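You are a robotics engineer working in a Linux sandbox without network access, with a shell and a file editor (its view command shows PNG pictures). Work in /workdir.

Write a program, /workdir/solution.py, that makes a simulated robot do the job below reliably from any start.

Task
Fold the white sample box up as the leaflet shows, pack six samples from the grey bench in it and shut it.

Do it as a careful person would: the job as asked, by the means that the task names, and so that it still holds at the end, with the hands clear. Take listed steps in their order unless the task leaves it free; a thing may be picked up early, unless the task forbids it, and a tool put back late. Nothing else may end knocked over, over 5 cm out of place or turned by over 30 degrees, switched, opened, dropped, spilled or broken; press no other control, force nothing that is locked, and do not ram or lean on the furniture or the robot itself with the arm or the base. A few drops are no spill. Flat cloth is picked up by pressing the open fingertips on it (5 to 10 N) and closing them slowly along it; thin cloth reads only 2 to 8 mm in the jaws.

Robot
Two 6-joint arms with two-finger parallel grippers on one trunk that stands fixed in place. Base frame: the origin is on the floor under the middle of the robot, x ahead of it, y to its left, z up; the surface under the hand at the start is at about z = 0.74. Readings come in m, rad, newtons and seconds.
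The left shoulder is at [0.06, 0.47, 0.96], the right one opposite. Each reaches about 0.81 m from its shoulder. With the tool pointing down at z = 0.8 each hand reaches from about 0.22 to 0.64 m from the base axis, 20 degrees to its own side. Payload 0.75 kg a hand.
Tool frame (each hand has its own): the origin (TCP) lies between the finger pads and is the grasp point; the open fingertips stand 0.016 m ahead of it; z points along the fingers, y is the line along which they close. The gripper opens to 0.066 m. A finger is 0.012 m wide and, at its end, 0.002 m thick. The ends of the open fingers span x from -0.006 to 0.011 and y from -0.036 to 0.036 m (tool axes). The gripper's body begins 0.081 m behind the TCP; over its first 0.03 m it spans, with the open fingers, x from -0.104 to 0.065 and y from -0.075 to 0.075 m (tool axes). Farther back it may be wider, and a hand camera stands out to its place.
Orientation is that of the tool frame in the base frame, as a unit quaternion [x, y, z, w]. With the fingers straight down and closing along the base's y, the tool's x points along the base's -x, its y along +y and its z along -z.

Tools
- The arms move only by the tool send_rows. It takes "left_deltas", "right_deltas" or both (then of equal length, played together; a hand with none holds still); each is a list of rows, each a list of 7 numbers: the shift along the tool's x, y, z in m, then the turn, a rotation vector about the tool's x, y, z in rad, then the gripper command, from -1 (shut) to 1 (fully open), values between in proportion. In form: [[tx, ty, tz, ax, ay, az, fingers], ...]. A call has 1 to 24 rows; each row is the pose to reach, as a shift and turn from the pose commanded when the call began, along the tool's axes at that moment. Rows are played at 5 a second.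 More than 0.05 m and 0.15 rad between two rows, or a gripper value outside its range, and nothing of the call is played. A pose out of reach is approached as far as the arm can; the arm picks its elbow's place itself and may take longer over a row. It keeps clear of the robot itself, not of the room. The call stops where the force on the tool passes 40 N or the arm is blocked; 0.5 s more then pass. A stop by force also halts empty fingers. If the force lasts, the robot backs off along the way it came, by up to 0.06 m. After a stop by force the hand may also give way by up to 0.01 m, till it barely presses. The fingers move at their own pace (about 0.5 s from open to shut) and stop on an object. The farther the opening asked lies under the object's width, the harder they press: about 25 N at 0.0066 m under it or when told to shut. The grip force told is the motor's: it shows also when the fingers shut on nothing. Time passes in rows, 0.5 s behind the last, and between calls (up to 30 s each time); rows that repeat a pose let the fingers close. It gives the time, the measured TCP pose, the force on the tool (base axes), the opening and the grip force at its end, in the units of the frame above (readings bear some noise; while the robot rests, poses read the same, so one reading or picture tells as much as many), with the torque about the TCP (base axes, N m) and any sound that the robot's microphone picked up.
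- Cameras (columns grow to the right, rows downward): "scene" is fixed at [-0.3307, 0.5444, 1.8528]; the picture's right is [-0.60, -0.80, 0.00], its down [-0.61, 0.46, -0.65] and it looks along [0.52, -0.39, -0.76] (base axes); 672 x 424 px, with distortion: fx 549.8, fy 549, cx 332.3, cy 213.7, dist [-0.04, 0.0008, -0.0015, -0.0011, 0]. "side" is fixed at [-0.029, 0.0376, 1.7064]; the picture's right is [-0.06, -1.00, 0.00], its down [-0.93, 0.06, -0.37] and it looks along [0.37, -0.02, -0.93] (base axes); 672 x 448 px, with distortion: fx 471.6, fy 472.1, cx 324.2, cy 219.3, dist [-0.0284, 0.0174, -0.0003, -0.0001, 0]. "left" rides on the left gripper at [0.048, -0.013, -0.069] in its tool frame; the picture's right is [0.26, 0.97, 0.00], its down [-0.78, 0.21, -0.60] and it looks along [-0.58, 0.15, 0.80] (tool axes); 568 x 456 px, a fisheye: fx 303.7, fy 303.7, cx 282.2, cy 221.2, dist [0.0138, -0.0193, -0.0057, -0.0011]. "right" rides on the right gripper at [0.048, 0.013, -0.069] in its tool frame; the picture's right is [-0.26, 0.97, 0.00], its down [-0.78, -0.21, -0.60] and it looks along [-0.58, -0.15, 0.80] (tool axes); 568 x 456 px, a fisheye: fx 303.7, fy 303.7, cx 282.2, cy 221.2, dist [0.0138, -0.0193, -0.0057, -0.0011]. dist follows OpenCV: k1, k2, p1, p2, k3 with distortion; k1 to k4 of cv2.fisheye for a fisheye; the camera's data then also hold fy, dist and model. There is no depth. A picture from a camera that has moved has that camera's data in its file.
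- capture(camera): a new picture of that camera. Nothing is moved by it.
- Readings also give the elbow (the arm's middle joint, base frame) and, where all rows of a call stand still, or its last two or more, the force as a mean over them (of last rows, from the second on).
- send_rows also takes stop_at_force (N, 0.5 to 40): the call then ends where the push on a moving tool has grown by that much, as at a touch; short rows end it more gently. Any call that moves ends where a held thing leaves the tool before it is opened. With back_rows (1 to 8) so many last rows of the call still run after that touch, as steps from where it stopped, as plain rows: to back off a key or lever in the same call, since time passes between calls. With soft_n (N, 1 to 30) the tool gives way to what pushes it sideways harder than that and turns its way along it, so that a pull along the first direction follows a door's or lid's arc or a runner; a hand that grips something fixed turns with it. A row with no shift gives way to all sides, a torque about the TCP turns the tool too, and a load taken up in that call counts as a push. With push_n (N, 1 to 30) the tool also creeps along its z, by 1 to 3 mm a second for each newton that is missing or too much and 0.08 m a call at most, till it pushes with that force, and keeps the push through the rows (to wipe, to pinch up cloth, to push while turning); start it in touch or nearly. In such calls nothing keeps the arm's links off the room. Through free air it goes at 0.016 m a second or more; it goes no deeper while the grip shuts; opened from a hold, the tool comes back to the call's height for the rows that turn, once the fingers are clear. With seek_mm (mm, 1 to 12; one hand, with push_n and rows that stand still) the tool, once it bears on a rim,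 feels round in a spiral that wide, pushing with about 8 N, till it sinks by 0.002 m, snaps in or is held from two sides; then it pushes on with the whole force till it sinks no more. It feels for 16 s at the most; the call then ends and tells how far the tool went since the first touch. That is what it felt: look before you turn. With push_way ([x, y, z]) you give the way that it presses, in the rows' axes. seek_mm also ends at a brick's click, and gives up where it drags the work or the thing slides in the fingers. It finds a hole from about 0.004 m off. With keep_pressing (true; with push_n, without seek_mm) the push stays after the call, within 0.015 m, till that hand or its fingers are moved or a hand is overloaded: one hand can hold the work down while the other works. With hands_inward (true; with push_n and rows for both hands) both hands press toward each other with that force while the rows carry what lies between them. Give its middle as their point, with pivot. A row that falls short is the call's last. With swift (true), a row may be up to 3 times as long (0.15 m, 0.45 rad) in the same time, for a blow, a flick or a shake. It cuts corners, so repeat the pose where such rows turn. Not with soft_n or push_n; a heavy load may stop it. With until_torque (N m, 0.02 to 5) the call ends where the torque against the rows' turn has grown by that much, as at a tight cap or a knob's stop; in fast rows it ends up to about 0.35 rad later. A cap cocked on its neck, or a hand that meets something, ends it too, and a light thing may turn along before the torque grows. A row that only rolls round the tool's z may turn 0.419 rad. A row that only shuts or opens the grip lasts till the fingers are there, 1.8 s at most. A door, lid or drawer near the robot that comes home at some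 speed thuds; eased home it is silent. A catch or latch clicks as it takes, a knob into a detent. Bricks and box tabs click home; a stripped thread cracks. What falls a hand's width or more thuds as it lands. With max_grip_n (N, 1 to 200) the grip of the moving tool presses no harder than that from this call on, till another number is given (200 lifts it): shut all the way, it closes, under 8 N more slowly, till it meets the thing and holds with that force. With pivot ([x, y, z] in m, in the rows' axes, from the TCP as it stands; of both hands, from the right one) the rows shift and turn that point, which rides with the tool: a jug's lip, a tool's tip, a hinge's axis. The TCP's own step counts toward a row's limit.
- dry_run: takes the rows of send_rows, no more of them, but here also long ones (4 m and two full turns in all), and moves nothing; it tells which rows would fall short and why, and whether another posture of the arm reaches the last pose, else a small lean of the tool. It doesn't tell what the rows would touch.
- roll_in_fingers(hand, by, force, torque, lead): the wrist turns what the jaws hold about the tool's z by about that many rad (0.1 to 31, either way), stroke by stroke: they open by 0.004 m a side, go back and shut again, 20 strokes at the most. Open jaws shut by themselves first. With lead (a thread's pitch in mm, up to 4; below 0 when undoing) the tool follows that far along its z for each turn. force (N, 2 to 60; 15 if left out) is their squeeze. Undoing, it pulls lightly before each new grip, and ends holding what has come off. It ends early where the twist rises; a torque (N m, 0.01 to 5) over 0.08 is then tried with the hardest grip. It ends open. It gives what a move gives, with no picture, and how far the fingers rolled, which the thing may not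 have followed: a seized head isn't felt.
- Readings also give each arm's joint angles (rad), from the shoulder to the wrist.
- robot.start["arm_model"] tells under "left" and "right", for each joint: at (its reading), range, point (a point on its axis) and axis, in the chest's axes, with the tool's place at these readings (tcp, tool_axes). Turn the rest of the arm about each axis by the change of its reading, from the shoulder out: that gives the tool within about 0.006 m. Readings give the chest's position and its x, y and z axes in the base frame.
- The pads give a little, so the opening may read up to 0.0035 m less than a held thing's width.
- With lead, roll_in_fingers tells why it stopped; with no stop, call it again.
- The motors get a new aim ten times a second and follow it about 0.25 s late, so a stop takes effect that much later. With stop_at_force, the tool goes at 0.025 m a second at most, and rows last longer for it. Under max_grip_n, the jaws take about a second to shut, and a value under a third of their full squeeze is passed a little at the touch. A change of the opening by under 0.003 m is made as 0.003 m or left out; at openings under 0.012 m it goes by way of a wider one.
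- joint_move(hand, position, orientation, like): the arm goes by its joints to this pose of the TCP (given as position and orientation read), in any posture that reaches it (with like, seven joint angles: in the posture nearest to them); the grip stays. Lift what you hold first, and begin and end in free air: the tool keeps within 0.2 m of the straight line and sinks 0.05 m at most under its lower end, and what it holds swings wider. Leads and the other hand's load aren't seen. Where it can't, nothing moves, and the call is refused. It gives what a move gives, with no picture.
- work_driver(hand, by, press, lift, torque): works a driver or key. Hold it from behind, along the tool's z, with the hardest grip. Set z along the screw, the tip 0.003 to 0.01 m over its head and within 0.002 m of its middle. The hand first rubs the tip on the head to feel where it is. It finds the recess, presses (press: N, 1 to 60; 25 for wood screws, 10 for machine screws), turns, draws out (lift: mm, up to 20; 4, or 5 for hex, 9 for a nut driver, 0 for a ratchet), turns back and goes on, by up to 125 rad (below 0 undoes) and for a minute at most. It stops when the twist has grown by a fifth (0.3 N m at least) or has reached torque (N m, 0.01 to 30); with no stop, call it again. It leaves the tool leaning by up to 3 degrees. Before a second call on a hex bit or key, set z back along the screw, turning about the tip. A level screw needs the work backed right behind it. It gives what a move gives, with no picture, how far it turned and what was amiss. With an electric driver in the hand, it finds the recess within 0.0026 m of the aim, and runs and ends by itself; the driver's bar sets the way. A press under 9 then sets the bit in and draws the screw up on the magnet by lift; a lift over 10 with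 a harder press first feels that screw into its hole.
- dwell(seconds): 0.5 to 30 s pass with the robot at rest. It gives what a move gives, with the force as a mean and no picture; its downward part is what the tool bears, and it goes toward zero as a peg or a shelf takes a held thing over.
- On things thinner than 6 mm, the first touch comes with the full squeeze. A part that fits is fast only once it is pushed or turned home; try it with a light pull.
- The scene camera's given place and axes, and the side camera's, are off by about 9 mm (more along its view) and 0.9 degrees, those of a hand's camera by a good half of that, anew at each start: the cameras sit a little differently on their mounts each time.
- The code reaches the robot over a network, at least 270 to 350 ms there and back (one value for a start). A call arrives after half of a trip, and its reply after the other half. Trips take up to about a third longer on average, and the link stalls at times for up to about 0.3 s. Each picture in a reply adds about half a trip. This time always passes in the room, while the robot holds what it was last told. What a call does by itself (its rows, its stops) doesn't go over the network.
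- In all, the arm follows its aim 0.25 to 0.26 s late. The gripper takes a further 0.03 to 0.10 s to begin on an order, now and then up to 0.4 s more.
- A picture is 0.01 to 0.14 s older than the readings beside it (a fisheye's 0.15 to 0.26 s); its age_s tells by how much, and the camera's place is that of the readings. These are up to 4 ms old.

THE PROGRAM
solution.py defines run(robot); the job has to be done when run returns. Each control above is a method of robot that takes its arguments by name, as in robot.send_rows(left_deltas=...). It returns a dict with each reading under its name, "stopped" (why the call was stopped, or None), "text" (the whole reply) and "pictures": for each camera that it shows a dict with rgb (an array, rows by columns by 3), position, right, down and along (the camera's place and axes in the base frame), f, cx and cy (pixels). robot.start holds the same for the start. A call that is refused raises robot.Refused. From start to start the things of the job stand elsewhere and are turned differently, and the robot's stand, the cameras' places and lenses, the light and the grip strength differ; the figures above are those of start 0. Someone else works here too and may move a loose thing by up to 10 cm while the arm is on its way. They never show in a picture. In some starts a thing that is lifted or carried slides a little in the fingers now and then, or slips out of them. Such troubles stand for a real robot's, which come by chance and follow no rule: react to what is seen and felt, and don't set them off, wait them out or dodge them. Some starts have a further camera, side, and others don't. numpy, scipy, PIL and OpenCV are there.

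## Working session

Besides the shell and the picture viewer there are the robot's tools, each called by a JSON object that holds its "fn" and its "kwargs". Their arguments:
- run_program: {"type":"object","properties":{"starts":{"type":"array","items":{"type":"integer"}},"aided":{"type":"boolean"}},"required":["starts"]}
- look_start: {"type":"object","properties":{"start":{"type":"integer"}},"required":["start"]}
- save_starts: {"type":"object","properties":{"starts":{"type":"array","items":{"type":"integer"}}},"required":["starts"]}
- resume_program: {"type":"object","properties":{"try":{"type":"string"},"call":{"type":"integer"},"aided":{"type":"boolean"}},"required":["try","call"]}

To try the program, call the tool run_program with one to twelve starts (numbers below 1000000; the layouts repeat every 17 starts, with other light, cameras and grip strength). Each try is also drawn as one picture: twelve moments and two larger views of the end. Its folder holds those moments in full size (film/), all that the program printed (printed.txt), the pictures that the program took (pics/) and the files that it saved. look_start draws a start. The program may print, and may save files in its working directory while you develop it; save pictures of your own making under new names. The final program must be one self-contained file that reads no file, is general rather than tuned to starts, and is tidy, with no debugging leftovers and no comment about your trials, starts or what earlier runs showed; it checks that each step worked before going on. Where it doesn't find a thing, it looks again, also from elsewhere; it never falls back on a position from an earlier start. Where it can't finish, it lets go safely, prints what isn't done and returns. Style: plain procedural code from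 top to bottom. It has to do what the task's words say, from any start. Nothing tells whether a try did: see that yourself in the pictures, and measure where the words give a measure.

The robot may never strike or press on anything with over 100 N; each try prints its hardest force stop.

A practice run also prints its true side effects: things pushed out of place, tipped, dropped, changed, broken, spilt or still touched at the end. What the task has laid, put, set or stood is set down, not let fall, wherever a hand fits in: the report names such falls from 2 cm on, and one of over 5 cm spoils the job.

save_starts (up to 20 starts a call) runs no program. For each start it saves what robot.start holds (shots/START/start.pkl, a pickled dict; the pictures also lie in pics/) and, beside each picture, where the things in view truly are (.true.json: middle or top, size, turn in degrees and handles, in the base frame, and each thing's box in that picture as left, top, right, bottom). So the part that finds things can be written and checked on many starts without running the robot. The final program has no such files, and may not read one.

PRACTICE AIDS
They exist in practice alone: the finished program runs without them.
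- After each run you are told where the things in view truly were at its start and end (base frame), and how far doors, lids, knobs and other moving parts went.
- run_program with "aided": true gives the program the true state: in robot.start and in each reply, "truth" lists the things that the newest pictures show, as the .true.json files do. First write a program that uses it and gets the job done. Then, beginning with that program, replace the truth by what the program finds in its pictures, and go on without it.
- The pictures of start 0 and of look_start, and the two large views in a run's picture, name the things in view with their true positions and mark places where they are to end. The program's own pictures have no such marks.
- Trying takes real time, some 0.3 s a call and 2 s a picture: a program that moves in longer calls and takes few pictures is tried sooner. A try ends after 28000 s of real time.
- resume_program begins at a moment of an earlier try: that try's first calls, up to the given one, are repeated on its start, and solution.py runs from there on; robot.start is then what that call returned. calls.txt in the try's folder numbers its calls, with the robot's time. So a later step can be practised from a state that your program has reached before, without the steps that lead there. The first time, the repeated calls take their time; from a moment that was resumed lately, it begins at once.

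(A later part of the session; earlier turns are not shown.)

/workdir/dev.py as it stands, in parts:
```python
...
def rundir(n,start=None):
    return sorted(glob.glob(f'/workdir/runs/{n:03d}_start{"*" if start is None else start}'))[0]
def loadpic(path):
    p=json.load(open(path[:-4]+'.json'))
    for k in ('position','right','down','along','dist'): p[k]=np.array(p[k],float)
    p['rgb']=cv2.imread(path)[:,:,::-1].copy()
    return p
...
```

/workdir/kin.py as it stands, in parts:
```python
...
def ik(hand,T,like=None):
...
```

```bash
mkdir -p /workdir/src; cd /workdir; cat > src/a_geom.py <<'EOF'
"""Fold the sample box as its leaflet shows, pack the six samples in it and shut it."""
import cv2
import numpy as np
from scipy import ndimage
from scipy.spatial.transform import Rotation

HANDS = ("left", "right")
BENCH = 0.74
CARD = 0.003
MM = 0.001
X, Y, Z = np.eye(3)
S = {}


class Stuck(Exception):
    """A step that could not be finished."""


# ---------------------------------------------------------------- frames

def turn(axis, degrees):
    return Rotation.from_rotvec(np.radians(degrees) * np.asarray(axis, float)).as_matrix()


def frame(R=np.eye(3), p=(0, 0, 0)):
    T = np.eye(4)
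    T[:3, :3], T[:3, 3] = R, p
    return T


def inv(T):
    return frame(T[:3, :3].T, -T[:3, :3].T @ T[:3, 3])


def put(T, points):
    return np.asarray(points, float) @ T[:3, :3].T + T[:3, 3]


def unit(v):
    return np.asarray(v, float) / (np.linalg.norm(v, axis=-1, keepdims=True) + 1e-12)


def spin(v):
    return cv2.Rodrigues(np.array(v, float))[0]


def rotvec(R):
    return Rotation.from_matrix(R).as_rotvec()


def small(e):
    """The frame of a rotation vector and a shift."""
    return frame(spin(e[:3]), e[3:])


def about(point, axis, degrees):
    R = turn(axis, degrees)
    return frame(R, point - R @ point)


def shifted(T, by):
    return frame(T[:3, :3], T[:3, 3] + by)


def blend(A, B, t):
    return frame(A[:3, :3] @ spin(t * rotvec(A[:3, :3].T @ B[:3, :3])), A[:3, 3] * (1 - t) + B[:3, 3] * t)


def twists(T):
    """The six motions of a frame about and along its own axes, as columns (turn, speed at the origin)."""
    axes = T[:3, :3].T
    return np.r_[np.c_[axes, np.cross(T[:3, 3], axes)], np.c_[0 * axes, axes]].T


# ---------------------------------------------------------------- arms

SIGN = {"left": np.array([-1, 1, 1, -1, 1, -1.0]), "right": np.ones(6)}
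SHOULDER = {"left": np.array([0.06, 0.47, 0.96]), "right": np.array([0.06, -0.47, 0.96])}
LOW = np.array([-3.05, -1.81, 0.2, -3.05, -1.83, -3.05])
HIGH = np.array([3.05, 1.22, 3.1, 3.05, 2.19, 3.05])
FLANGE = frame([[0, 0, 1], [0, 1, 0], [-1, 0, 0]], [0.1998, 0, 0])
AXES = (Z, Y, Y, X, Y, X)
LINKS = (np.eye(4), frame(turn(Y, -90), [0.06, 0, 0.3]), frame(p=[0.3, 0, 0]), np.eye(4), np.eye(4), FLANGE)
TIP = np.array([0.0035, 0, 0.016])
JAW = 0.066


def chain(hand, q, errors=np.zeros(42)):
    """The frames before each joint and that of the tool; each carries six small errors."""
    T, frames = frame(p=SHOULDER[hand]), []
    for j, angle in enumerate(q * SIGN[hand]):
        T = T @ small(errors[6 * j:6 * j + 6])
        frames.append(T)
        T = T @ frame(spin(AXES[j] * angle)) @ LINKS[j]
    return frames + [T @ small(errors[36:42])]


def joints_for(hand, T, like=None):
    """Joint angles for a tool pose (the nearest stretch if out of reach); the wrist is turned as in `like`."""
    R = T[:3, :3] @ FLANGE[:3, :3].T
    w = T[:3, 3] - R[:, 0] * FLANGE[0, 3] - SHOULDER[hand]
    upper, crook = np.hypot(0.06, 0.3), np.arctan2(0.06, 0.3)
    d = np.clip(np.linalg.norm(w), 0.02, upper + 0.29999)
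    waist = np.arctan2(w[1], w[0])
    lift = np.arctan2(np.hypot(w[0], w[1]), w[2]) - np.arccos((upper ** 2 + d * d - 0.09) / (2 * upper * d)) - crook
    elbow = np.pi - np.arccos((upper ** 2 + 0.09 - d * d) / (0.6 * upper)) + crook
    M = (spin(Z * waist) @ spin(Y * (lift + elbow - np.pi / 2))).T @ R
    roll, pitch, twist = np.arctan2(M[1, 0], -M[2, 0]), np.arccos(np.clip(M[0, 0], -1, 1)), np.arctan2(M[0, 1], M[0, 2])
    q = np.array([waist, lift, elbow, roll, pitch, twist]) * SIGN[hand]
    flipped = q - np.pi * np.sign(q) * [0, 0, 0, 1, 0, 1] - 2 * q * [0, 0, 0, 0, 1, 0]
    return q if like is None or abs(q - like).sum() <= abs(flipped - like).sum() else flipped


def slack(q):
    """How far the joints are from their nearest limit, in rad."""
    return min((q - LOW).min(), (HIGH - q).min())


# ---------------------------------------------------------------- the box (mm, as it lies flat)

def mirrored(points):
    return [(-x, y) for x, y in points[::-1]]


def symmetric(points):
    return points + mirrored(points)


SIDE = [(96.5, -78.5), (141.4, -78.5), (141.4, 78.5), (96.5, 78.5)]
FRONT_EAR = [(99.5, -135.6), (130.1, -135.6), (139.5, -117.1), (139.5, -78.5), (99.5, -78.5)]
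BACK_EAR = [(99.5, 78.5), (139.4, 78.5), (139.4, 111), (129.3, 130.8), (99.5, 130.8)]
WING = [(92.5, 133.9), (100.3, 136.7), (109.4, 143.6), (118.4, 155.4), (128.7, 174.6), (128.7, 258.4), (92.5, 272.5)]
# name: parent, a point of the crease, its axis, the outline
PANELS = {
    "base": (None, (0, 0), Z, symmetric([(96.5, -81.5), (96.5, 81.5)])),
    "left side": ("base", (-96.5, 0), Y, mirrored(SIDE)),
    "right side": ("base", (96.5, 0), -Y, SIDE),
    "left front ear": ("left side", (0, -78.5), -X, mirrored(FRONT_EAR)),
    "right front ear": ("right side", (0, -78.5), -X, FRONT_EAR),
    "left back ear": ("left side", (0, 78.5), X, mirrored(BACK_EAR)),
    "right back ear": ("right side", (0, 78.5), X, BACK_EAR),
    "front wall": ("base", (0, -81.5), -X, symmetric([(97.5, -126.5), (97.5, -81.5)])),
    "wall top": ("front wall", (0, -126.5), -X, symmetric([(94, -133.5), (94, -126.5)])),
    "inner wall": ("wall top", (0, -133.5), -X, symmetric([(90.8, -175.5), (93.6, -133.5)])),
    "back wall": ("base", (0, 81.5), X, symmetric([(96.5, 81.5), (96.5, 126.5)])),
    "lid": ("back wall", (0, 126.5), X, symmetric([(92.5, 126.5), (92.5, 279.5)])),
    "left lid wing": ("lid", (-92.5, 0), Y, mirrored(WING)),
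    "right lid wing": ("lid", (92.5, 0), -Y, WING),
    "lid flap": ("lid", (0, 279.5), X, symmetric([(87, 279.5), (75.4, 315.6)])),
}
NAMES = list(PANELS)
FOLDS = NAMES[1:]


def crease(name):
    """A point of the crease and its axis, in the flat blank."""
    _, (x, y), axis, _ = PANELS[name]
    return np.array([x * MM, y * MM, CARD / 2]), axis


def panel_frames(base, angles):
    """Where each panel has carried the flat blank's frame; angles in degrees by name."""
    frames = {"base": base}
    for name in FOLDS:
        frames[name] = frames[PANELS[name][0]] @ about(*crease(name), angles[name])
    return frames


def hangs_on(name, fold):
    return name is not None and (name == fold or hangs_on(PANELS[name][0], fold))


def rim_points():
    """Points along every panel's outline: panel, place, outward normal, and whether they lie on a crease."""
    rows = []
    for index, name in enumerate(NAMES):
        corners = np.array(PANELS[name][3]) * MM
        creases = [crease(n) for n in FOLDS if name in (n, PANELS[n][0])]
        for a, b in zip(corners, np.roll(corners, -1, 0)):
            length = np.linalg.norm(b - a)
            way = (b - a) / length
            for s in np.linspace(0.0025, length - 0.0025, int(length / 0.005)) if length > 0.008 else []:
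                p = np.r_[a + way * s, CARD / 2]
                joined = any(np.linalg.norm(np.cross(p - c, axis)) < 1e-4 for c, axis in creases)
                if name == "inner wall" and p[1] < -0.175:
                    if min(abs(abs(p[0]) - 0.0345), abs(abs(p[0]) - 0.0705)) < 0.003:
                        continue
                    p[1] -= CARD * (0.0345 < abs(p[0]) < 0.0705)
                rows.append([index, *p, way[1], -way[0], 0, joined])
    rows = np.array(rows)
    return rows[:, 0].astype(int), rows[:, 1:4], rows[:, 4:7], rows[:, 7] > 0


RIM_PANEL, RIM_PLACE, RIM_NORMAL, RIM_CREASE = rim_points()
CARRIES = np.array([[hangs_on(name, fold) for fold in FOLDS] for name in NAMES])


def first_hit(frames, eye, ways, skip=None):
    """For rays from the eye: the distance to the first panel met (inf if none) and its index."""
    best, which = np.full(len(ways), np.inf), np.full(len(ways), -1)
    for index, name in enumerate(NAMES):
        T = frames[name]
        o, d = put(inv(T), eye), ways @ T[:3, :3]
        t = (CARD / 2 - o[2]) / (d[:, 2] + 1e-12)
        at = o[:2] + t[:, None] * d[:, :2]
        corners = np.array(PANELS[name][3]) * MM
        edges = np.roll(corners, -1, 0) - corners
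        inside = ((at[:, None, 1] - corners[:, 1]) * edges[:, 0] >= (at[:, None, 0] - corners[:, 0]) * edges[:, 1]).all(1)
        nearer = inside & (t > 0) & (t < best) & (skip != index)
        best[nearer], which[nearer] = t[nearer], index
    return best, which
EOF
cat > src/b_see.py <<'EOF'


# ---------------------------------------------------------------- cameras

def given_pose(pic):
    axes = np.array([pic["right"], pic["down"], pic["along"]]).T
    return frame(Rotation.from_matrix(axes).as_matrix(), pic["position"])


def project(pic, eye, points):
    """Pixels of base-frame points; NaN outside the lens's field."""
    c, k = put(inv(eye), points), pic["dist"]
    r = np.hypot(c[..., 0], c[..., 1]) + 1e-12
    angle = np.arctan2(r, c[..., 2])
    if pic["model"] == "fisheye":
        scale = np.where(angle < 1.03, angle * np.polyval([k[3], k[2], k[1], k[0], 1], angle ** 2) / r, np.nan)
        x, y = c[..., 0] * scale, c[..., 1] * scale
    else:
        depth = np.where(angle < 0.95, c[..., 2], np.nan)
        a, b = c[..., 0] / depth, c[..., 1] / depth
        r2 = a * a + b * b
        scale = np.polyval([k[4], k[1], k[0], 1], r2)
        x = a * scale + 2 * k[2] * a * b + k[3] * (r2 + 2 * a * a)
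        y = b * scale + k[2] * (r2 + 2 * b * b) + 2 * k[3] * a * b
    return np.stack([pic["f"] * x + pic["cx"], pic["fy"] * y + pic["cy"]], -1)


def pixel_slopes(pic, eye, points):
    """Pixels of points, and their change per metre along each base axis."""
    pixels = project(pic, eye, points)
    return pixels, np.stack([project(pic, eye, points + 1e-5 * a) - pixels for a in np.eye(3)], -1) / 1e-5


def sample(image, pixels):
    return ndimage.map_coordinates(image, np.nan_to_num(pixels[..., ::-1], nan=-9).T, order=1, cval=np.nan).T


# ---------------------------------------------------------------- one estimate of arms, cameras and box

SLOT = {"left": slice(0, 48), "right": slice(48, 96), "scene": slice(96, 102), "side": slice(102, 108),
        "jitter": slice(108, 114), "box": slice(114, 120), "folds": slice(120, 134)}
FINGER_EDGES = np.array([[[8.7, 0.1, 16], [13.6, 10.5, -8.2]], [[-1.7, 0, 16], [6.6, 0.1, 16]],
                         [[-19.9, 5.3, -37.2], [-1.7, 0, 16]]]) * MM


def begin_estimate():
    arm = np.tile(np.r_[np.full(3, 0.006), np.full(3, 0.0012)], (8, 1))
    arm[:6, :3] += 0.04 * np.array(AXES)
    arm[0] += [0.008, 0.008, 0, 0.003, 0.003, 0.003]
    arm[7] = [0.008] * 3 + [0.0035] * 3
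    fixed = [0.015] * 3 + [0.01] * 3
    spread = np.r_[arm.ravel(), arm.ravel(), fixed, fixed, np.zeros(6), 1e-4, 1e-4, 0.05, 0.02, 0.02, 1e-4, np.full(14, 0.002)]
    S["x"], S["P"] = np.zeros(len(spread)), np.diag(spread ** 2)


def loosen(index, spread):
    """Let some entries of the estimate have changed by about this much."""
    index = np.atleast_1d(np.arange(len(S["x"]))[index])
    S["P"][index, index] += np.square(spread)


def fold_slot(name):
    return SLOT["folds"].start + FOLDS.index(name)


def box_pose(x=None):
    e = (S["x"] if x is None else x)[SLOT["box"]]
    return frame(spin(Z * e[2]) @ spin([e[0], e[1], 0]), e[3:] + BENCH * Z)


def fold_angles(x=None):
    return dict(zip(FOLDS, np.degrees((S["x"] if x is None else x)[SLOT["folds"]])))


def true_tool(hand, q):
    return chain(hand, q, S["x"][SLOT[hand]])[-1]


def eye_of(pic, x):
    """The camera's true pose, and how each entry of the estimate moves it."""
    name, motion = pic["camera"], np.zeros((6, len(x)))
    e = x[SLOT[name]]
    if name in HANDS:
        frames = chain(name, pic["joints"], e)
        frames.append(frames[-1] @ S["mount"][name] @ small(e[42:]))
    else:
        frames = [given_pose(pic) @ small(e)]
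    motion[:, SLOT[name]] = np.hstack([twists(T) for T in frames])
    motion[:, SLOT["jitter"]] = twists(frames[-1])
    return frames[-1] @ small(x[SLOT["jitter"]]), motion


def prepare(name, pic):
    pic = dict(pic, camera=name, grey=cv2.GaussianBlur(pic["rgb"].min(2).astype(np.float32), (0, 0), 0.7))
    pic["white"] = np.percentile(pic["grey"], 98)
    if name in HANDS:
        pic["joints"] = joints_for(name, given_pose(pic) @ inv(S["mount"][name]), S["q"][name])
        pic["width"] = S["reply"][name + "_width"]
    return pic


def find_steps(pic, pixels, normals, reach, fits):
    """Along each normal, the offset of the strongest fall in brightness that `fits` (inner, outer level)."""
    offsets = np.arange(-np.max(reach) - 3, np.max(reach) + 3.01, 0.5)
    grey = sample(pic["grey"], pixels[:, None] + offsets[None, :, None] * normals[:, None]) / pic["white"]
    offsets = offsets[6:-6]
    fall = np.nan_to_num(grey[:, 4:-8] - grey[:, 8:-4])
    peaks = np.where(fits(grey[:, :-12], grey[:, 12:]) & (fall >= np.roll(fall, 1, 1)) & (fall > np.roll(fall, -1, 1)), fall, 0)
    peaks[:, [0, -1]] = 0
    peaks *= np.clip(1.0 - 0.6 * (offsets / np.reshape(reach, (-1, 1))) ** 2, 0, 1) * (abs(offsets) <= np.reshape(reach, (-1, 1)))
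    k, i = peaks.argmax(1).clip(1, len(offsets) - 2), np.arange(len(pixels))
    a, b, c = fall[i, k - 1], fall[i, k], fall[i, k + 1]
    return offsets[k] + np.clip(0.25 * (a - c) / (a - 2 * b + c - 1e-9), -0.5, 0.5), peaks[i, k] > 0.04


def box_edges(pic, x):
    """The box's outline against the bench as the estimate x has it: pixels, normals, and their slopes by x."""
    eye, eye_motion = eye_of(pic, x)
    frames = panel_frames(box_pose(x), fold_angles(x))
    T = np.array([frames[name] for name in NAMES])[RIM_PANEL]
    points = np.einsum("nij,nj->ni", T[:, :3, :3], RIM_PLACE) + T[:, :3, 3]
    outward, face = np.einsum("nij,nj->ni", T[:, :3, :3], RIM_NORMAL), T[:, :3, 2]
    sight = points - eye[:3, 3]
    across = unit(np.cross(sight, np.cross(outward, face)))
    across *= np.sign((across * outward).sum(1))[:, None]
    points = points + face * CARD / 2 * np.sign((across * face).sum(1))[:, None]
    distance = np.linalg.norm(sight, axis=1)
    beside = unit(points + across * np.maximum(3.5 * distance / pic["f"], 0.002)[:, None] - eye[:3, 3])
    keep = np.isinf(first_hit(frames, eye[:3, 3], beside)[0]) & np.isinf(first_hit(frames, eye[:3, 3], unit(points + across * 0.0008 - eye[:3, 3]))[0])
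    pixels, slopes = pixel_slopes(pic, eye, points)
    height, width = pic["grey"].shape
    keep &= (pixels > 4).all(1) & (pixels < [width - 5, height - 5]).all(1)
    points, pixels, slopes, panel = points[keep], pixels[keep], slopes[keep], RIM_PANEL[keep]
    along = np.einsum("nij,nj->ni", slopes, np.cross(outward, face)[keep])
    normals = unit(along[:, ::-1] * [1, -1])
    normals *= np.sign(np.einsum("ni,nij,nj->n", normals, slopes, across[keep]))[:, None]
    pull = np.einsum("ni,nij->nj", normals, slopes)
    wrench = np.c_[np.cross(points, pull), pull]
    J = -wrench @ eye_motion
    J[:, SLOT["box"]] = wrench @ np.c_[twists(frames["base"])[:, :3], twists(np.eye(4))[:, 3:]]
    for j, name in enumerate(FOLDS):
        point, axis = crease(name)
        axis = frames[name][:3, :3] @ axis
        J[:, fold_slot(name)] = wrench @ np.r_[axis, np.cross(put(frames[name], point), axis)] * CARRIES[panel, j]
    return pixels, normals, J, panel


def card_step(inner, outer):
    return (inner > 0.45) & (outer < 0.8 * inner) & (outer > 0.13)


def finger_edges(pic, x):
    """The outline of a hand's own fingertips in its camera."""
    name = pic["camera"]
    eye = S["mount"][name] @ small(x[SLOT[name]][42:])
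    points, ways = [], []
    for side in (-1, 1):
        for (a, b), count in zip(FINGER_EDGES if pic["width"] > 0.01 else FINGER_EDGES[:1], (12, 5, 12)):
            for t in np.linspace(0.15, 0.9, count):
                points.append((a + (b - a) * t + Y * pic["width"] / 2) * [1, side, 1])
                ways.append((b - a) * [1, side, 1] * side)
    points = np.array(points)
    pixels, slopes = pixel_slopes(pic, eye, points)
    normals = unit(np.einsum("nij,nj->ni", slopes, ways)[:, ::-1] * [-1, 1])
    pull = np.einsum("ni,nij->nj", normals, slopes)
    J = np.zeros((len(points), len(x)))
    J[:, SLOT[name].stop - 6:SLOT[name].stop] = -np.c_[np.cross(points, pull), pull] @ twists(eye)
    return pixels, normals, J, np.zeros(len(points), int)


def finger_step(inner, outer):
    return (outer < 0.4) & (inner > 1.6 * outer)


def fit(pic, edges, fits, reaches, guess=None, noise=0.8):
    """Match model edges with the picture, from coarse to fine. Gives the new estimate and what matched."""
    prior, P = S["x"].copy(), S["P"].copy()
    jitter = SLOT["jitter"]
    prior[jitter], P[jitter], P[:, jitter] = 0, 0, 0
    P[jitter, jitter] = np.diag(np.square([0.0015] * 3 + [0.0004] * 3))
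    x = prior.copy() if guess is None else guess.copy()
    for reach in reaches:
        pixels, normals, J, panel = edges(pic, x)
        if len(pixels) < 8:
            return dict(x=prior, P=P, panel=panel, good=np.zeros(len(panel), bool), pixels=pixels)
        miss, found = find_steps(pic, pixels, normals, reach, fits)
        new = x
        for _ in range(4):
            weight = found / (1 + ((miss - J @ (new - x)) / (reach / (2 if new is x else 5))) ** 2) / max(noise, reach / 5) ** 2
            gain = np.linalg.solve(np.eye(len(x)) + P @ (J.T * weight) @ J, P)
            new = prior + gain @ (J.T @ (weight * (miss + J @ (x - prior))))
        good = found & (abs(miss - J @ (new - x)) < 1.2)
        x = new
    return dict(x=x, P=(gain + gain.T) / 2, panel=panel, good=good, pixels=pixels)


def accept(result):
    S["x"], S["P"] = result["x"], result["P"]


def best_guess(pic, tries=1500):
    """Among estimates drawn from the uncertainty, the one whose outline best parts white from dark."""
    pixels, normals, J, _ = box_edges(pic, S["x"])
    if len(pixels) < 8:
        return S["x"]
    white = cv2.GaussianBlur(np.clip((pic["grey"] / pic["white"] - 0.45) / 0.25, 0, 1), (0, 0), 2)
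    values, vectors = np.linalg.eigh(S["P"])
    draws = vectors * np.sqrt(values.clip(0)) @ np.random.default_rng(0).normal(size=(len(values), tries))
    best = np.zeros(len(values))
    for scale in (1, 0.5, 0.25, 0.1):
        steps = best[:, None] + draws * scale * np.linspace(0, 1.2, tries)
        at = pixels[::2, None] + normals[::2, None] * (J[::2] @ steps)[..., None]
        edge = normals[::2, None] * 4
        best = steps[:, np.nansum(sample(white, at - edge) - sample(white, at + edge), 0).argmax()]
    return S["x"] + best
EOF
cat > t_cal.py <<'EOF'
import time
from dev import rundir,pickle,loadpic
for f in ('a_geom','b_see'):exec(open(f'/workdir/src/{f}.py').read())
np.set_printoptions(precision=2,suppress=True,linewidth=180)
for st,B in ((1,[.374,.135,12]),(7,[.389,.145,8])):
    s=pickle.load(open(f'shots/{st}/start.pkl','rb'))
    begin_estimate();S['x'][SLOT['box']]=[0,0,np.radians(B[2]),B[0],B[1],0]
    S['q']={h:np.delete(s['arm_model'][h]['at'],2) for h in HANDS};S['reply']=s
    S['mount']={h:inv(chain(h,S['q'][h])[-1])@given_pose(s['pictures'][h]) for h in HANDS}
    L=[l for l in pickle.load(open(rundir(4,st)+'/log.pkl','rb')) if 'pic' in l]
    L=[dict(cam=h,pic=s['pictures'][h],r=s) for h in HANDS]+L[0:8]+L[14:22]+L[70:78]+L[-2:]
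    for l in L:
        h=l['cam'];S['reply']=l['r'];t=time.time()
        if h in HANDS:S['q'][h]=np.delete(l['r'][h+'_joint angles'],2)
        pic=prepare(h,l['pic']);n=0
        if h in HANDS:
            r=fit(pic,finger_edges,finger_step,(20,12,6,3,3),noise=1);accept(r);n=r['good'].sum()
            before=inv(box_pose())@true_tool(h,pic['joints'])
        r=fit(pic,box_edges,card_step,(12,8,5,3,3),best_guess(pic));accept(r)
        if h in HANDS:
            after=inv(box_pose())@true_tool(h,pic['joints'])
            print(h,n,r['good'].sum(),len(r['good']),(after-before)[:3,3]*1000,S['x'][SLOT[h]][42:]*1000,S['x'][SLOT['jitter']]*1000,round(time.time()-t,2))
        else:print(h,r['good'].sum(),len(r['good']),S['x'][SLOT[h]]*1000,S['x'][SLOT['box']]*[57.3,57.3,57.3,1000,1000,1000])
EOF
python3 t_cal.py | cut -c1-150 | awk 'NR<=14 || (NR>=19 && NR<=23) || (NR>=27&&NR<=34)|| NR>=55'
```

```text
left 49 274 299 [-0.98  9.89 -0.55] [ 4.12 -1.9  -2.82  1.48 -0.59  0.49] [ 0.06 -0.02  0.01  0.    0.   -0.  ] 0.16
right 57 62 83 [-3.   -6.96  0.59] [-4.04 -2.42 -5.66 -1.73  1.42 -3.69] [-0.01  0.   -0.02 -0.    0.   -0.  ] 0.1
left 42 110 138 [ 3.11 -1.12  2.93] [ 0.89 -0.63 -2.51  1.39 -0.91  0.65] [-0.23 -0.13 -0.01 -0.04  0.03  0.01] 0.12
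left 12 129 238 [ 0.72 -1.84 -0.59] [ 0.06  0.25 -2.2   1.32 -1.03  0.74] [ 0.18  0.08  0.02 -0.04 -0.06  0.03] 0.14
left 47 194 300 [ 0.32  0.24 -0.69] [ 1.26  1.19 -1.39  1.3  -0.95  0.85] [ 0.82 -0.29  0.22 -0.04 -0.08  0.22] 0.17
left 50 221 290 [ 0.07 -0.33 -0.06] [-0.18  1.5  -0.89  1.29 -1.11  0.98] [ 0.24  0.25  0.38 -0.03 -0.07 -0.  ] 0.16
left 12 92 155 [-0.13  0.27 -0.01] [-0.27  1.53 -0.67  1.3  -1.13  1.02] [ 0.18  0.42  0.55  0.01  0.03 -0.05] 0.12
left 46 87 150 [ 0.19 -0.16  0.39] [-0.31  1.68 -0.32  1.32 -1.14  1.08] [ 0.08  0.09  0.21  0.02  0.08 -0.21] 0.11
left 53 128 176 [-0.05  0.08  0.05] [-1.42  2.01 -0.14  1.3  -1.26  1.16] [ 0.27 -0.4  -0.6  -0.07 -0.06 -0.11] 0.12
left 12 138 182 [-0.08 -0.29  0.79] [-1.58  2.05 -0.03  1.3  -1.29  1.19] [-0.6   0.14  0.18 -0.08  0.15 -0.03] 0.12
left 49 206 299 [-0.11 -0.11  0.12] [-1.72  2.4   0.19  1.28 -1.3   1.24] [-0.12 -0.23  0.39 -0.07 -0.04 -0.18] 0.17
left 53 207 295 [-0.03 -0.27 -0.07] [-2.51  2.66  0.34  1.27 -1.38  1.29] [ 0.35  0.26  0.1  -0.11 -0.18  0.05] 0.17
left 12 104 215 [-0.13  0.2   0.12] [-2.59  2.59  0.43  1.28 -1.4   1.31] [-0.08 -0.05  0.24 -0.06  0.   -0.24] 0.14
left 44 120 176 [-0.12 -0.13  0.13] [-2.69  2.79  0.53  1.27 -1.41  1.33] [-0.21  0.57 -0.62 -0.08  0.16  0.03] 0.13
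right 57 202 289 [-0.16 -0.6  -2.5 ] [-5.16 -2.73 -5.95 -1.71  1.31 -3.68] [-0.03  0.12 -0.09  0.01 -0.01  0.01] 0.18
right 13 155 293 [-1.41 -0.8   0.41] [-3.77 -1.17 -6.23 -1.89  1.41 -3.66] [ 0.25 -0.11 -0.25 -0.02 -0.   -0.04] 0.17
right 50 147 200 [1.59 2.09 0.54] [-2.1  -0.98 -6.45 -1.93  1.58 -3.67] [ 0.46  0.3   0.05  0.18 -0.11  0.03] 0.13
right 53 170 260 [ 0.62 -0.35 -0.26] [-1.79 -0.53 -6.33 -1.97  1.6  -3.66] [-0.12  0.95 -1.17 -0.03  0.04 -0.18] 0.16
right 16 164 292 [-0.02 -0.31 -0.29] [-1.46 -0.09 -6.44 -2.02  1.62 -3.64] [ 0.1   0.13 -0.09 -0.2   0.01 -0.01] 0.16
scene 274 284 [13.62 -7.44 -2.9   2.23  4.77 -2.38] [  0.     0.    12.09 370.8  131.58   0.  ]
side 291 294 [  1.36 -13.17  -2.87   7.48  10.87   3.55] [  0.     0.    12.02 371.83 131.37   0.  ]
left 48 247 264 [-3.52 -2.96 -1.17] [ -3.41  -1.03 -14.7   -0.15   4.43  -4.21] [-0.03 -0.02  0.    0.   -0.    0.  ] 0.13
right 49 78 79 [ 17.29 -11.72  -1.34] [-1.71 -3.81 -0.28 -1.23 -1.28 -2.67] [-0.03 -0.05 -0.02  0.    0.01 -0.  ] 0.09
left 58 216 278 [-2.31 -5.56 -0.11] [ -6.1    0.53 -14.95  -0.34   4.2   -4.29] [-0.05 -0.14  0.39 -0.08  0.02  0.04] 0.13
left 20 65 140 [0.61 0.22 0.08] [ -3.03  -1.82 -14.76  -0.07   4.47  -4.28] [ 0.36  0.15  0.16 -0.01  0.02 -0.03] 0.1
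left 57 199 287 [-4.48 -0.69 -4.7 ] [ -3.02  -1.01 -14.64  -0.16   4.5   -4.31] [-0.33 -0.   -0.18  0.01 -0.05  0.04] 0.14
left 58 180 246 [ 0.61 -0.02  0.35] [ -3.68  -0.43 -14.7   -0.23   4.44  -4.32] [ 0.57 -0.2  -0.09 -0.12  0.    0.11] 0.13
scene 190 282 [-2.77 -5.89  6.92 -8.58  1.79  3.85] [  0.     0.     7.24 391.15 141.17   0.  ]
side 284 287 [-1.3  10.72 18.31 -3.44  2.92 -4.53] [  0.     0.     7.38 391.34 141.65   0.  ]
```

```bash
cd /workdir; cat > src/c_move.py <<'EOF'


# ---------------------------------------------------------------- moving

FRICTION = np.array([0.0045, 0.010, 0.009, 0.002, 0.002, 0.005])


def note(reply):
    S["reply"] = reply
    for hand in HANDS:
        q = np.delete(reply[hand + "_joint angles"], 2)
        S["q"][hand] = joints_for(hand, frame(chain(hand, q)[-1][:3, :3], reply[hand + "_position"] + S["tcp_fix"][hand] @ chain(hand, q)[-1][:3, :3].T), q)
    return reply


def begin(robot):
    start = robot.start
    S.update(robot=robot, q={}, aim={}, goal={}, drag={}, mount={}, tcp_fix={}, opening={})
    begin_estimate()
    for hand in HANDS:
        model = start["arm_model"][hand]
        q = np.delete(model["at"], 2)
        T = chain(hand, q)[-1]
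        S["mount"][hand] = inv(T) @ given_pose(start["pictures"][hand])
        S["tcp_fix"][hand] = (T[:3, 3] - model["tcp"] - start["chest position"]) @ T[:3, :3]
        S["q"][hand], S["goal"][hand], S["drag"][hand], S["opening"][hand] = q, q, np.zeros(6), JAW
    S["reply"] = start


def solve(hand, T, like):
    """The joint readings at which the tool truly is at T."""
    q = joints_for(hand, T, like)
    for _ in range(3):
        q = joints_for(hand, T @ inv(true_tool(hand, q)) @ chain(hand, q)[-1], q)
    return q


def where(hand):
    return true_tool(hand, S["q"][hand])


def meant(hand):
    return true_tool(hand, S["goal"][hand])


def told(hand, q):
    """The pose to command for joint angles q."""
    return chain(hand, q)[-1] @ frame(p=-S["tcp_fix"][hand])


def swing(hand, T):
    """Go to T by the joints, through free air."""
    q = solve(hand, T, S["goal"][hand])
    aim = told(hand, q)
    note(S["robot"].joint_move(hand=hand, position=aim[:3, 3].tolist(), like=np.insert(q, 2, 0).tolist(),
                               orientation=Rotation.from_matrix(aim[:3, :3]).as_quat().tolist()))
    S["aim"][hand], S["goal"][hand], S["drag"][hand] = aim, q, np.clip((q - S["q"][hand]) / FRICTION, -1, 1)


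def between(A, B, step=0.025, degrees=6):
    count = int(max(np.linalg.norm(B[:3, 3] - A[:3, 3]) / step, np.degrees(np.linalg.norm(rotvec(A[:3, :3].T @ B[:3, :3]))) / degrees)) + 1
    return [blend(A, B, (k + 1) / count) for k in range(count)]


def play(paths, **options):
    """Play true tool poses, a row each: {hand: [pose or (pose, opening), ...]}. The joints' friction is led."""
    count = max(len(path) for path in paths.values())
    for first in range(0, count, 24):
        rows = {}
        for hand, path in paths.items():
            origin, rows[hand + "_deltas"] = inv(S["aim"][hand]), []
            for k in range(first, min(count, first + 24)):
                item = path[min(k, len(path) - 1)]
                T, S["opening"][hand] = item if isinstance(item, tuple) else (item, S["opening"][hand])
                q = solve(hand, T, S["goal"][hand])
                S["drag"][hand] = np.clip(S["drag"][hand] + (q - S["goal"][hand]) / 0.002, -1, 1)
                S["goal"][hand], S["aim"][hand] = q, told(hand, q + 0.9 * FRICTION * S["drag"][hand])
                delta = origin @ S["aim"][hand]
                grip = np.clip(2 * S["opening"][hand] / JAW - 1, -1, 1)
                rows[hand + "_deltas"].append(np.r_[delta[:3, 3], rotvec(delta[:3, :3]), grip].tolist())
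        reply = note(S["robot"].send_rows(**rows, **options))
        if reply["stopped"]:
            print("stopped:", reply["stopped"])
            return reply
    return reply


def move(hand, T, opening=None, step=0.025, **options):
    opening = S["opening"][hand] if opening is None else opening
    return play({hand: [(pose, opening) for pose in between(meant(hand), T, step)]}, **options)


def settle(hand, T, within=0.0008, tries=3):
    """Bring the fingertips to T against the joints' friction."""
    for _ in range(tries):
        if np.linalg.norm(put(where(hand), TIP) - put(T, TIP)) < within:
            break
        q = solve(hand, T, S["goal"][hand])
        miss = q - S["q"][hand]
        lead = joints_for(hand, S["aim"][hand] @ frame(p=S["tcp_fix"][hand]), q) - S["q"][hand]
        way = np.sign(miss) * (abs(miss) > 0.0008)
        lead = np.where(way == 0, lead, way * np.maximum(lead * way, 0.8 * FRICTION))
        aim = told(hand, q + lead)
        delta = inv(S["aim"][hand]) @ aim
        row = np.r_[delta[:3, 3], rotvec(delta[:3, :3]), np.clip(2 * S["opening"][hand] / JAW - 1, -1, 1)].tolist()
        S["aim"][hand], S["goal"][hand], S["drag"][hand] = aim, q, np.clip(lead / FRICTION, -1, 1)
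        note(S["robot"].send_rows(**{hand + "_deltas": [row, row]}))


def picture(name):
    return prepare(name, S["robot"].capture(camera=name)["pictures"][name])


def pose_at(point, along, closing):
    """The tool pose with the middle of its fingertips at a point, its fingers and its jaws in these directions."""
    z = unit(along)
    y = unit(np.asarray(closing, float) - z * np.dot(closing, z))
    R = np.array([np.cross(y, z), y, z]).T
    return frame(R, point - R @ TIP)


def view_pose(hand, target, distance, along, closing):
    """The tool pose whose camera has the target a little above the middle of its picture."""
    R = pose_at(target, along, closing)[:3, :3]
    return frame(R, target - R @ (S["mount"][hand][:3, 3] + distance * unit(S["mount"][hand][:3, :3] @ [0, -0.25, 1])))
EOF
cat > src/x_dev.py <<'EOF'


import pickle
np.set_printoptions(precision=1, suppress=True, linewidth=200)
LOG = []
TR = {}


def truth(reply=None):
    for t in (reply or S["reply"]).get("truth", []):
        if t["name"].startswith("white sample box"):
            TR[t["name"][17:] or "base"] = dict(t, clock=S["reply"]["clock"])
    return TR


def true_angles():
    return {n: t["now"] for n, t in truth().items() if "now" in t}


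def tell(label, hand=None, names=()):
    t = truth()
    b = t["base"]
    s = f"{S['reply']['clock']:.0f}s {label}: box {b['centre']} {b['yaw']} t{b['tilt']} | " + " ".join(
        "".join(w[0] for w in n.split()) + ("" if v["clock"] == S["reply"]["clock"] else "?") + f"={v['now']:.0f}" for n, v in t.items() if "now" in v and (abs(v["now"]) > 0.6 or n in names))
    for h in ([hand] if isinstance(hand, str) else hand or []):
        B = inv(box_pose())
        s += f" | {h[0]} tip {put(B @ where(h), TIP) * 1000} lag {(put(B @ where(h), TIP) - put(B @ meant(h), TIP)) * 1000} w {S['reply'][h + '_width'] * 1000:.1f} g {S['reply'][h + '_grasp_force']} F {np.array(S['reply'][h + '_force']) @ B[:3, :3].T}"
    for line in S["reply"]["text"].split("\n"):
        if "sound" in line or "heard" in line:
            s += " ## " + line
    print(s)


_note = note
def note(reply):
    _note(reply)
    LOG.append(dict(r={k: v for k, v in reply.items() if k != "pictures"}, q=dict(S["q"]), aim=dict(S["aim"]), goal=dict(S["goal"])))
    return reply


_picture = picture
def picture(name):
    reply = S["robot"].capture(camera=name)
    truth(reply)
    pic = prepare(name, reply["pictures"][name])
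    LOG.append(dict(pic={k: v for k, v in pic.items() if k != "grey"}, x=S["x"].copy(), P=S["P"].copy(), truth=reply.get("truth"), mount=S["mount"], clock=S["reply"]["clock"]))
    return pic


def dump():
    pickle.dump(LOG, open("log.pkl", "wb"))


def learn(pic):
    if pic["camera"] in HANDS:
        accept(fit(pic, finger_edges, finger_step, (20, 12, 6, 3, 3), noise=1))
    r = fit(pic, box_edges, card_step, (12, 8, 5, 3, 3), best_guess(pic))
    if r["good"].sum() > 50:
        accept(r)
    return r


def dev_start(robot, hands=HANDS):
    begin(robot)
    b = truth()["base"]
    S["x"][SLOT["box"]] = [0, 0, np.radians(b["yaw"]), *b["centre"][:2], 0]
    S["P"][116:119, 116:119] = np.diag([0.004, 0.0003, 0.0003]) ** 2
    for h in HANDS:
        learn(prepare(h, robot.start["pictures"][h]))
    c = box_pose()[:3, 3]
    for h in HANDS:
        swing(h, where(h))
    move("right", pose_at([0.3, -0.25, 0.98], -Z, Y))
    for h in hands:
        if h == "left":
            views = [(c + [-0.03, 0, 0], 0.2, -Z + 0.3 * X * 0, Y), (c + [0, 0.03, 0], 0.2, -Z - 0.3 * Y, X), (c + [-0.02, 0.02, 0], 0.19, -Z + 0.4 * X, X + Y), (c, 0.2, -Z - 0.2 * Y, Y - X)]
        else:
            move("left", pose_at([0.35, 0.4, 0.98], -Z, Y))
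            f = put(box_pose(), [0, -0.1, 0])
            views = [(f, 0.24, -Z + 0.6 * Y + 0.3 * X, Y - X), (f, 0.25, -Z + 0.7 * Y + 0.2 * X, Y), (f, 0.26, -Z + 0.4 * Y + 0.3 * X, 0.3 * Y - X)]
        for v in views:
            T = view_pose(h, *v)
            if slack(solve(h, T, S["goal"][h])) < 0.05:
                print("view out of reach")
                continue
            move(h, T)
            r = learn(picture(h))
            print(h, "view", r["good"].sum(), len(r["good"]))
    if "right" in hands:
        move("right", pose_at([0.3, -0.25, 0.98], -Z, Y))
    else:
        move("left", pose_at([0.35, 0.5, 0.98], -Z, Y))
    for n in ("scene", "side"):
        learn(picture(n))


def run(robot):
    try:
        experiment(robot)
    finally:
        dump()
EOF
cat > exp.py <<'EOF'

def two_tips(a, b, xdir):
    y = unit(b - a)
    return pose_at((a + b) / 2, np.cross(xdir, y), y), np.linalg.norm(b - a)

def experiment(robot):
    dev_start(robot, ["left"])
    B = box_pose(); h = "left"
    P = lambda x, y, z: put(B, np.array([x, y, z]) * MM)
    ax = B[:3, :3]
    # touch test on the base
    T = pose_at(P(0, 0, 20), -Z, ax[:, 0])
    move(h, shifted(T, Z * 0.05), 0); move(h, T); tell("above", h); settle(h, T); tell("settled", h)
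    for z in (10, 6, 4, 2, 0, -3, -6):
        move(h, pose_at(P(0, 0, z), -Z, ax[:, 0]), step=0.004); tell(f"z{z}", h)
    move(h, pose_at(P(0, 0, 40), -Z, ax[:, 0]), JAW)
    # pinch lift of the left side
    def grip(theta, press, gap=0, inner=-80):
        e = np.array([-96.5 - 45 * np.cos(np.radians(theta)), 0, 1.5 + 45 * np.sin(np.radians(theta))])
        n = np.array([np.sin(np.radians(theta)), 0, np.cos(np.radians(theta))])
        a = np.array([inner, 0, 3.0]); b = e - n * 1.5; b = b + unit(b - a) * gap
        T, w = two_tips(P(*b), P(*a), ax[:, 1])
        return shifted(T, -Z * press * MM), w
    T, w = grip(0, 0, 4.5)
    move(h, shifted(T, Z * 0.03)); move(h, shifted(T, Z * 0.006)); settle(h, shifted(T, Z * 0.006)); tell("ready", h)
    picture("left"); picture("side"); picture("scene")
    move(h, shifted(T, -Z * 0.005), step=0.004); tell("down", h)
    T, w = grip(0, 5, 0)
    play({h: [(T, w - 0.002)] * 3}); tell("squeeze", h)
    for th in (5, 10, 20, 30, 40, 50, 60):
        T, w = grip(th, 5)
        play({h: [(p, w - 0.002) for p in between(meant(h), T, 0.002, 1.5)]}); tell(f"lift {th} w{w*1000:.0f}", h)
        if th in (10, 30, 60): picture("left"); picture("side")
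    play({h: [(T, JAW)] * 3}); tell("open", h)
    move(h, shifted(T, Z * 0.08 - ax[:, 0] * 0.02)); picture("side"); picture("scene"); tell("away", h)
    for k in range(3):
        note(robot.dwell(seconds=3)); tell("wait")
EOF
cat > build.sh <<'EOF'
#!/bin/bash
cd /workdir; cat src/[a-w]_*.py src/x_dev.py ${1:-exp.py} > solution.py; python3 -m py_compile solution.py
EOF
chmod +x build.sh; ./build.sh
```

```text
(no output)
```

{"fn": "run_program", "kwargs": {"starts": [1], "aided": true}}

```text
start 1: the program ran to its end; ended at 88 s after 57 calls; force stops 0; side effects: none; picture: runs/005_start1/film.png
truly, at the start (base frame, m): white sample box middle [0.374, 0.135, 0.741], turned 12.0 degrees; sample middle [0.51, -0.205, 0.749], turned -97.0 degrees; white sample box inside top [0.374, 0.137, 0.743], turned 12.0 degrees; sample middle [0.417, -0.132, 0.749], turned -105.0 degrees; sample middle [0.543, -0.086, 0.749], turned -62.0 degrees; sample middle [0.316, -0.118, 0.749], turned -105.0 degrees; sample middle [0.432, -0.264, 0.749], turned -88.0 degrees; sample middle [0.352, -0.233, 0.749], turned -60.0 degrees; white sample box front wall middle [0.396, 0.033, 0.741], turned to -0.0 degrees (shut 90.0, open 0.0); white sample box wall top middle [0.401, 0.008, 0.741], turned to -0.0 degrees (shut 90.0, open 0.0); white sample box left front ear middle [0.28, 0.006, 0.741], turned to -0.0 degrees (shut 90.0, open 0.0); white sample box left side middle [0.257, 0.11, 0.741], turned to 0.0 degrees (shut 90.0, open 0.0); white sample box inner wall middle [0.406, -0.017, 0.741], turned to 0.0 degrees (shut 90.0, open 0.0); white sample box right front ear middle [0.513, 0.055, 0.741], turned to -0.0 degrees (shut 90.0, open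 0.0); white sample box back wall middle [0.353, 0.237, 0.741], turned to -0.0 degrees (shut 90.0, open 0.0); white sample box right side middle [0.491, 0.159, 0.741], turned to 0.0 degrees (shut 90.0, open 0.0)
truly, at the end (base frame, m): white sample box middle [0.395, 0.134, 0.742], turned 13.0 degrees; sample middle [0.51, -0.205, 0.749], turned -97.0 degrees; white sample box inside top [0.394, 0.135, 0.743], turned 13.0 degrees; sample middle [0.417, -0.132, 0.749], turned -105.0 degrees; sample middle [0.543, -0.086, 0.749], turned -62.0 degrees; sample middle [0.316, -0.118, 0.749], turned -105.0 degrees; sample middle [0.432, -0.264, 0.749], turned -88.0 degrees; sample middle [0.352, -0.233, 0.749], turned -60.0 degrees; white sample box left side middle [0.279, 0.107, 0.742], turned to 0.0 degrees (shut 90.0, open 0.0); white sample box left back ear middle [0.256, 0.208, 0.742], turned to 0.1 degrees (shut 90.0, open 0.0); white sample box left front ear middle [0.303, 0.003, 0.742], turned to 0.0 degrees (shut 90.0, open 0.0); white sample box back wall middle [0.372, 0.235, 0.742], turned to 0.0 degrees (shut 90.0, open 0.0); white sample box front wall middle [0.418, 0.032, 0.742], turned to 0.0 degrees (shut 90.0, open 0.0); white sample box wall top middle [0.424, 0.007, 0.742], turned to 0.0 degrees (shut 90.0, open 0.0); white sample box left lid wing middle [0.242, 0.31, 0.742], turned to 0.0 degrees (shut 90.0, open 0.0); white sample box inner wall middle [0.429, -0.018, 0.742], turned to 0.0 degrees (shut 90.0, open 0.0)
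truly, parts that move: white sample box front wall turns from 90 (shut) to 0 (open) degrees: -0 at the start, -0 to -0 on the way, 0 at the end; white sample box wall top turns from 90 (shut) to 0 (open) degrees: -0 at the start, -0 to -0 on the way, 0 at the end; white sample box left front ear turns from 90 (shut) to 0 (open) degrees: -0 at the start, -0 to -0 on the way, 0 at the end; white sample box left side turns from 90 (shut) to 0 (open) degrees: 0 at the start, 0 to 0 on the way, 0 at the end; white sample box inner wall turns from 90 (shut) to 0 (open) degrees: 0 at the start, 0 to 0 on the way, 0 at the end; white sample box right front ear turns from 90 (shut) to 0 (open) degrees: -0 at the start, -0 to -0 on the way, -0 at the end; white sample box back wall turns from 90 (shut) to 0 (open) degrees: -0 at the start, -0 to -0 on the way, 0 at the end; white sample box right side turns from 90 (shut) to 0 (open) degrees: 0 at the start, 0 to 0.1 on the way, 0.1 at the end
6: box [0.374, 0.135, 0.741] 12.0 t0 |  | l tip [-0.7  1.9  1. ] lag [-0.7  1.9 -5. ] w 0.0 g 26.7 F [ 1.3 -1.6  9.8]
39s z4: box [0.374, 0.135, 0.741] 12.0 t0 |  | l tip [-0.8  1.9  1. ] lag [-0.8  1.9 -3. ] w 0.0 g 25.4 F [-3.8  5.  10. ]
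40s z2: box [0.374, 0.135, 0.741] 12.0 t0 |  | l tip [-0.7  1.9  1. ] lag [-0.7  1.9 -1. ] w 0.0 g 25.9 F [-4.2  4.9 12.6]
41s z0: box [0.374, 0.135, 0.741] 12.0 t0 |  | l tip [-0.8  1.9  1. ] lag [-0.8  1.9  1. ] w 0.0 g 25.8 F [-2.9  5.2 16.5]
42s z-3: box [0.374, 0.135, 0.741] 12.0 t0 |  | l tip [-0.6  1.9  0.9] lag [-0.6  1.9  3.9] w 0.0 g 26.2 F [-6.8 12.2 21.2]
43s z-6: box [0.374, 0.135, 0.741] 12.0 t0 |  | l tip [-0.5  1.8  0.9] lag [-0.5  1.8  6.9] w 0.0 g 25.6 F [-8.3 12.7 25.3]
51s ready: box [0.394, 0.134, 0.742] 13.0 t0 |  | l tip [-113.9    3.     7.8] lag [-0.9  3.   0.4] w 66.0 g 0.0 F [-2.1  8.8  2.1]
54s down: box [0.394, 0.134, 0.742] 13.0 t0 |  | l tip [-113.1   -0.     3.6] lag [-0.1 -0.   7.2] w 66.0 g 0.1 F [ 2.1 -0.9  3.8]
56s squeeze: box [0.394, 0.134, 0.742] 13.0 t0 |  | l tip [-110.9    1.5    3.6] lag [-0.2  1.5  7.1] w 60.0 g 0.0 F [-0.5 -0.9  2.6]
57s lift 5 w61: box [0.394, 0.134, 0.742] 13.0 t0 |  | l tip [-112.5    6.2    3. ] lag [-1.7  6.2  4.5] w 60.0 g 0.0 F [-2.8  8.1  2.5]
59s lift 10 w61: box [0.394, 0.134, 0.742] 13.0 t0 |  | l tip [-112.4    5.6    5.3] lag [-1.8  5.6  4.9] w 60.0 g 0.0 F [-3.7  7.1  2.4]
62s lift 20 w61: box [0.394, 0.134, 0.742] 13.0 t0 |  | l tip [-112.5    5.5    8.2] lag [-2.9  5.5  3.9] w 60.0 g 0.1 F [-4.   7.7  1.8]
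64s lift 30 w60: box [0.394, 0.134, 0.742] 13.0 t0 |  | l tip [-110.1    5.7   12.6] lag [-1.9  5.7  4.8] w 56.8 g 0.1 F [-4.5  7.2  2.4]
67s lift 40 w58: box [0.394, 0.134, 0.742] 13.0 t0 |  | l tip [-107.9    5.    15.7] lag [-1.9  5.   4.5] w 56.8 g 0.0 F [-5.5  7.7  4. ]
69s lift 50 w57: box [0.394, 0.134, 0.742] 13.0 t0 |  | l tip [-105.6    4.9   17.8] lag [-2.3  4.9  3.8] w 54.0 g 0.0 F [-5.4  8.2  3.9]
71s lift 60 w55: box [0.394, 0.134, 0.741] 13.0 t0 |  | l tip [-102.6    4.9   20.8] lag [-2.4  4.9  4.4] w 54.0 g 0.1 F [-6.5  7.7  4. ]
74s open: box [0.395, 0.134, 0.741] 13.0 t0 |  | l tip [-104.9    3.7   24.7] lag [-4.7  3.7  8.4] w 64.8 g 0.0 F [-2.5  3.2  8.9]
75s away: box [0.395, 0.134, 0.742] 13.0 t0 |  | l tip [-121.     4.5   97.8] lag [-0.8  4.5  1.5] w 66.0 g 0.0 F [ 5.5 -8.3 -4. ]
80s wait: box [0.395, 0.134, 0.742] 13.0 t0 | 
84s wait: box [0.395, 0.134, 0.742] 13.0 t0 | 
88s wait: box [0.395, 0.134, 0.742] 13.0 t0 |
```

```bash
cd /workdir; head -14 runs/005*/printed.txt; python3 -c "
from dev import *
L=pickle.load(open(rundir(5)+'/log.pkl','rb'))
from kin import *
for l in [l for l in L if 'pic' not in l][:26]:
    h='left';q=l['q'][h];qc=ik(h,l['aim'][h],q)
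    print(l['r']['clock'],np.round((q-qc)*1000).astype(int),np.round((qc-l['goal'][h])*1000).astype(int),l['r'][h+'_force'],l['r'][h+'_ft_torque'])
"
```

```text
left view 162 231
left view 137 192
left view 132 185
left view 171 242
31s above: box [0.374, 0.135, 0.741] 12.0 t0 |  | l tip [-4.3  4.7 11.8] lag [-4.3  4.7 -8.2] w 0.0 g 26.0 F [ 0.9 -2.   3. ]
35s settled: box [0.374, 0.135, 0.741] 12.0 t0 |  | l tip [-0.2  0.3 19. ] lag [-0.2  0.3 -1. ] w 0.0 g 26.0 F [-0.1  0.1 -5.4]
36s z10: box [0.374, 0.135, 0.741] 12.0 t0 |  | l tip [-0.8  1.8  2.9] lag [-0.8  1.8 -7.1] w 0.0 g 25.4 F [ 0.9 -1.8  2.6]
38s z6: box [0.374, 0.135, 0.741] 12.0 t0 |  | l tip [-0.7  1.9  1. ] lag [-0.7  1.9 -5. ] w 0.0 g 26.7 F [ 1.3 -1.6  9.8]
39s z4: box [0.374, 0.135, 0.741] 12.0 t0 |  | l tip [-0.8  1.9  1. ] lag [-0.8  1.9 -3. ] w 0.0 g 25.4 F [-3.8  5.  10. ]
40s z2: box [0.374, 0.135, 0.741] 12.0 t0 |  | l tip [-0.7  1.9  1. ] lag [-0.7  1.9 -1. ] w 0.0 g 25.9 F [-4.2  4.9 12.6]
41s z0: box [0.374, 0.135, 0.741] 12.0 t0 |  | l tip [-0.8  1.9  1. ] lag [-0.8  1.9  1. ] w 0.0 g 25.8 F [-2.9  5.2 16.5]
42s z-3: box [0.374, 0.135, 0.741] 12.0 t0 |  | l tip [-0.6  1.9  0.9] lag [-0.6  1.9  3.9] w 0.0 g 26.2 F [-6.8 12.2 21.2]
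43s z-6: box [0.374, 0.135, 0.741] 12.0 t0 |  | l tip [-0.5  1.8  0.9] lag [-0.5  1.8  6.9] w 0.0 g 25.6 F [-8.3 12.7 25.3]
51s ready: box [0.394, 0.134, 0.742] 13.0 t0 |  | l tip [-113.9    3.     7.8] lag [-0.9  3.   0.4] w 66.0 g 0.0 F [-2.1  8.8  2.1]Traceback (most recent call last):
  File "<string>", line 6, in <module>
    h='left';q=l['q'][h];qc=ik(h,l['aim'][h],q)
                                 ~~~~~~~~^^^
KeyError: 'left'
```

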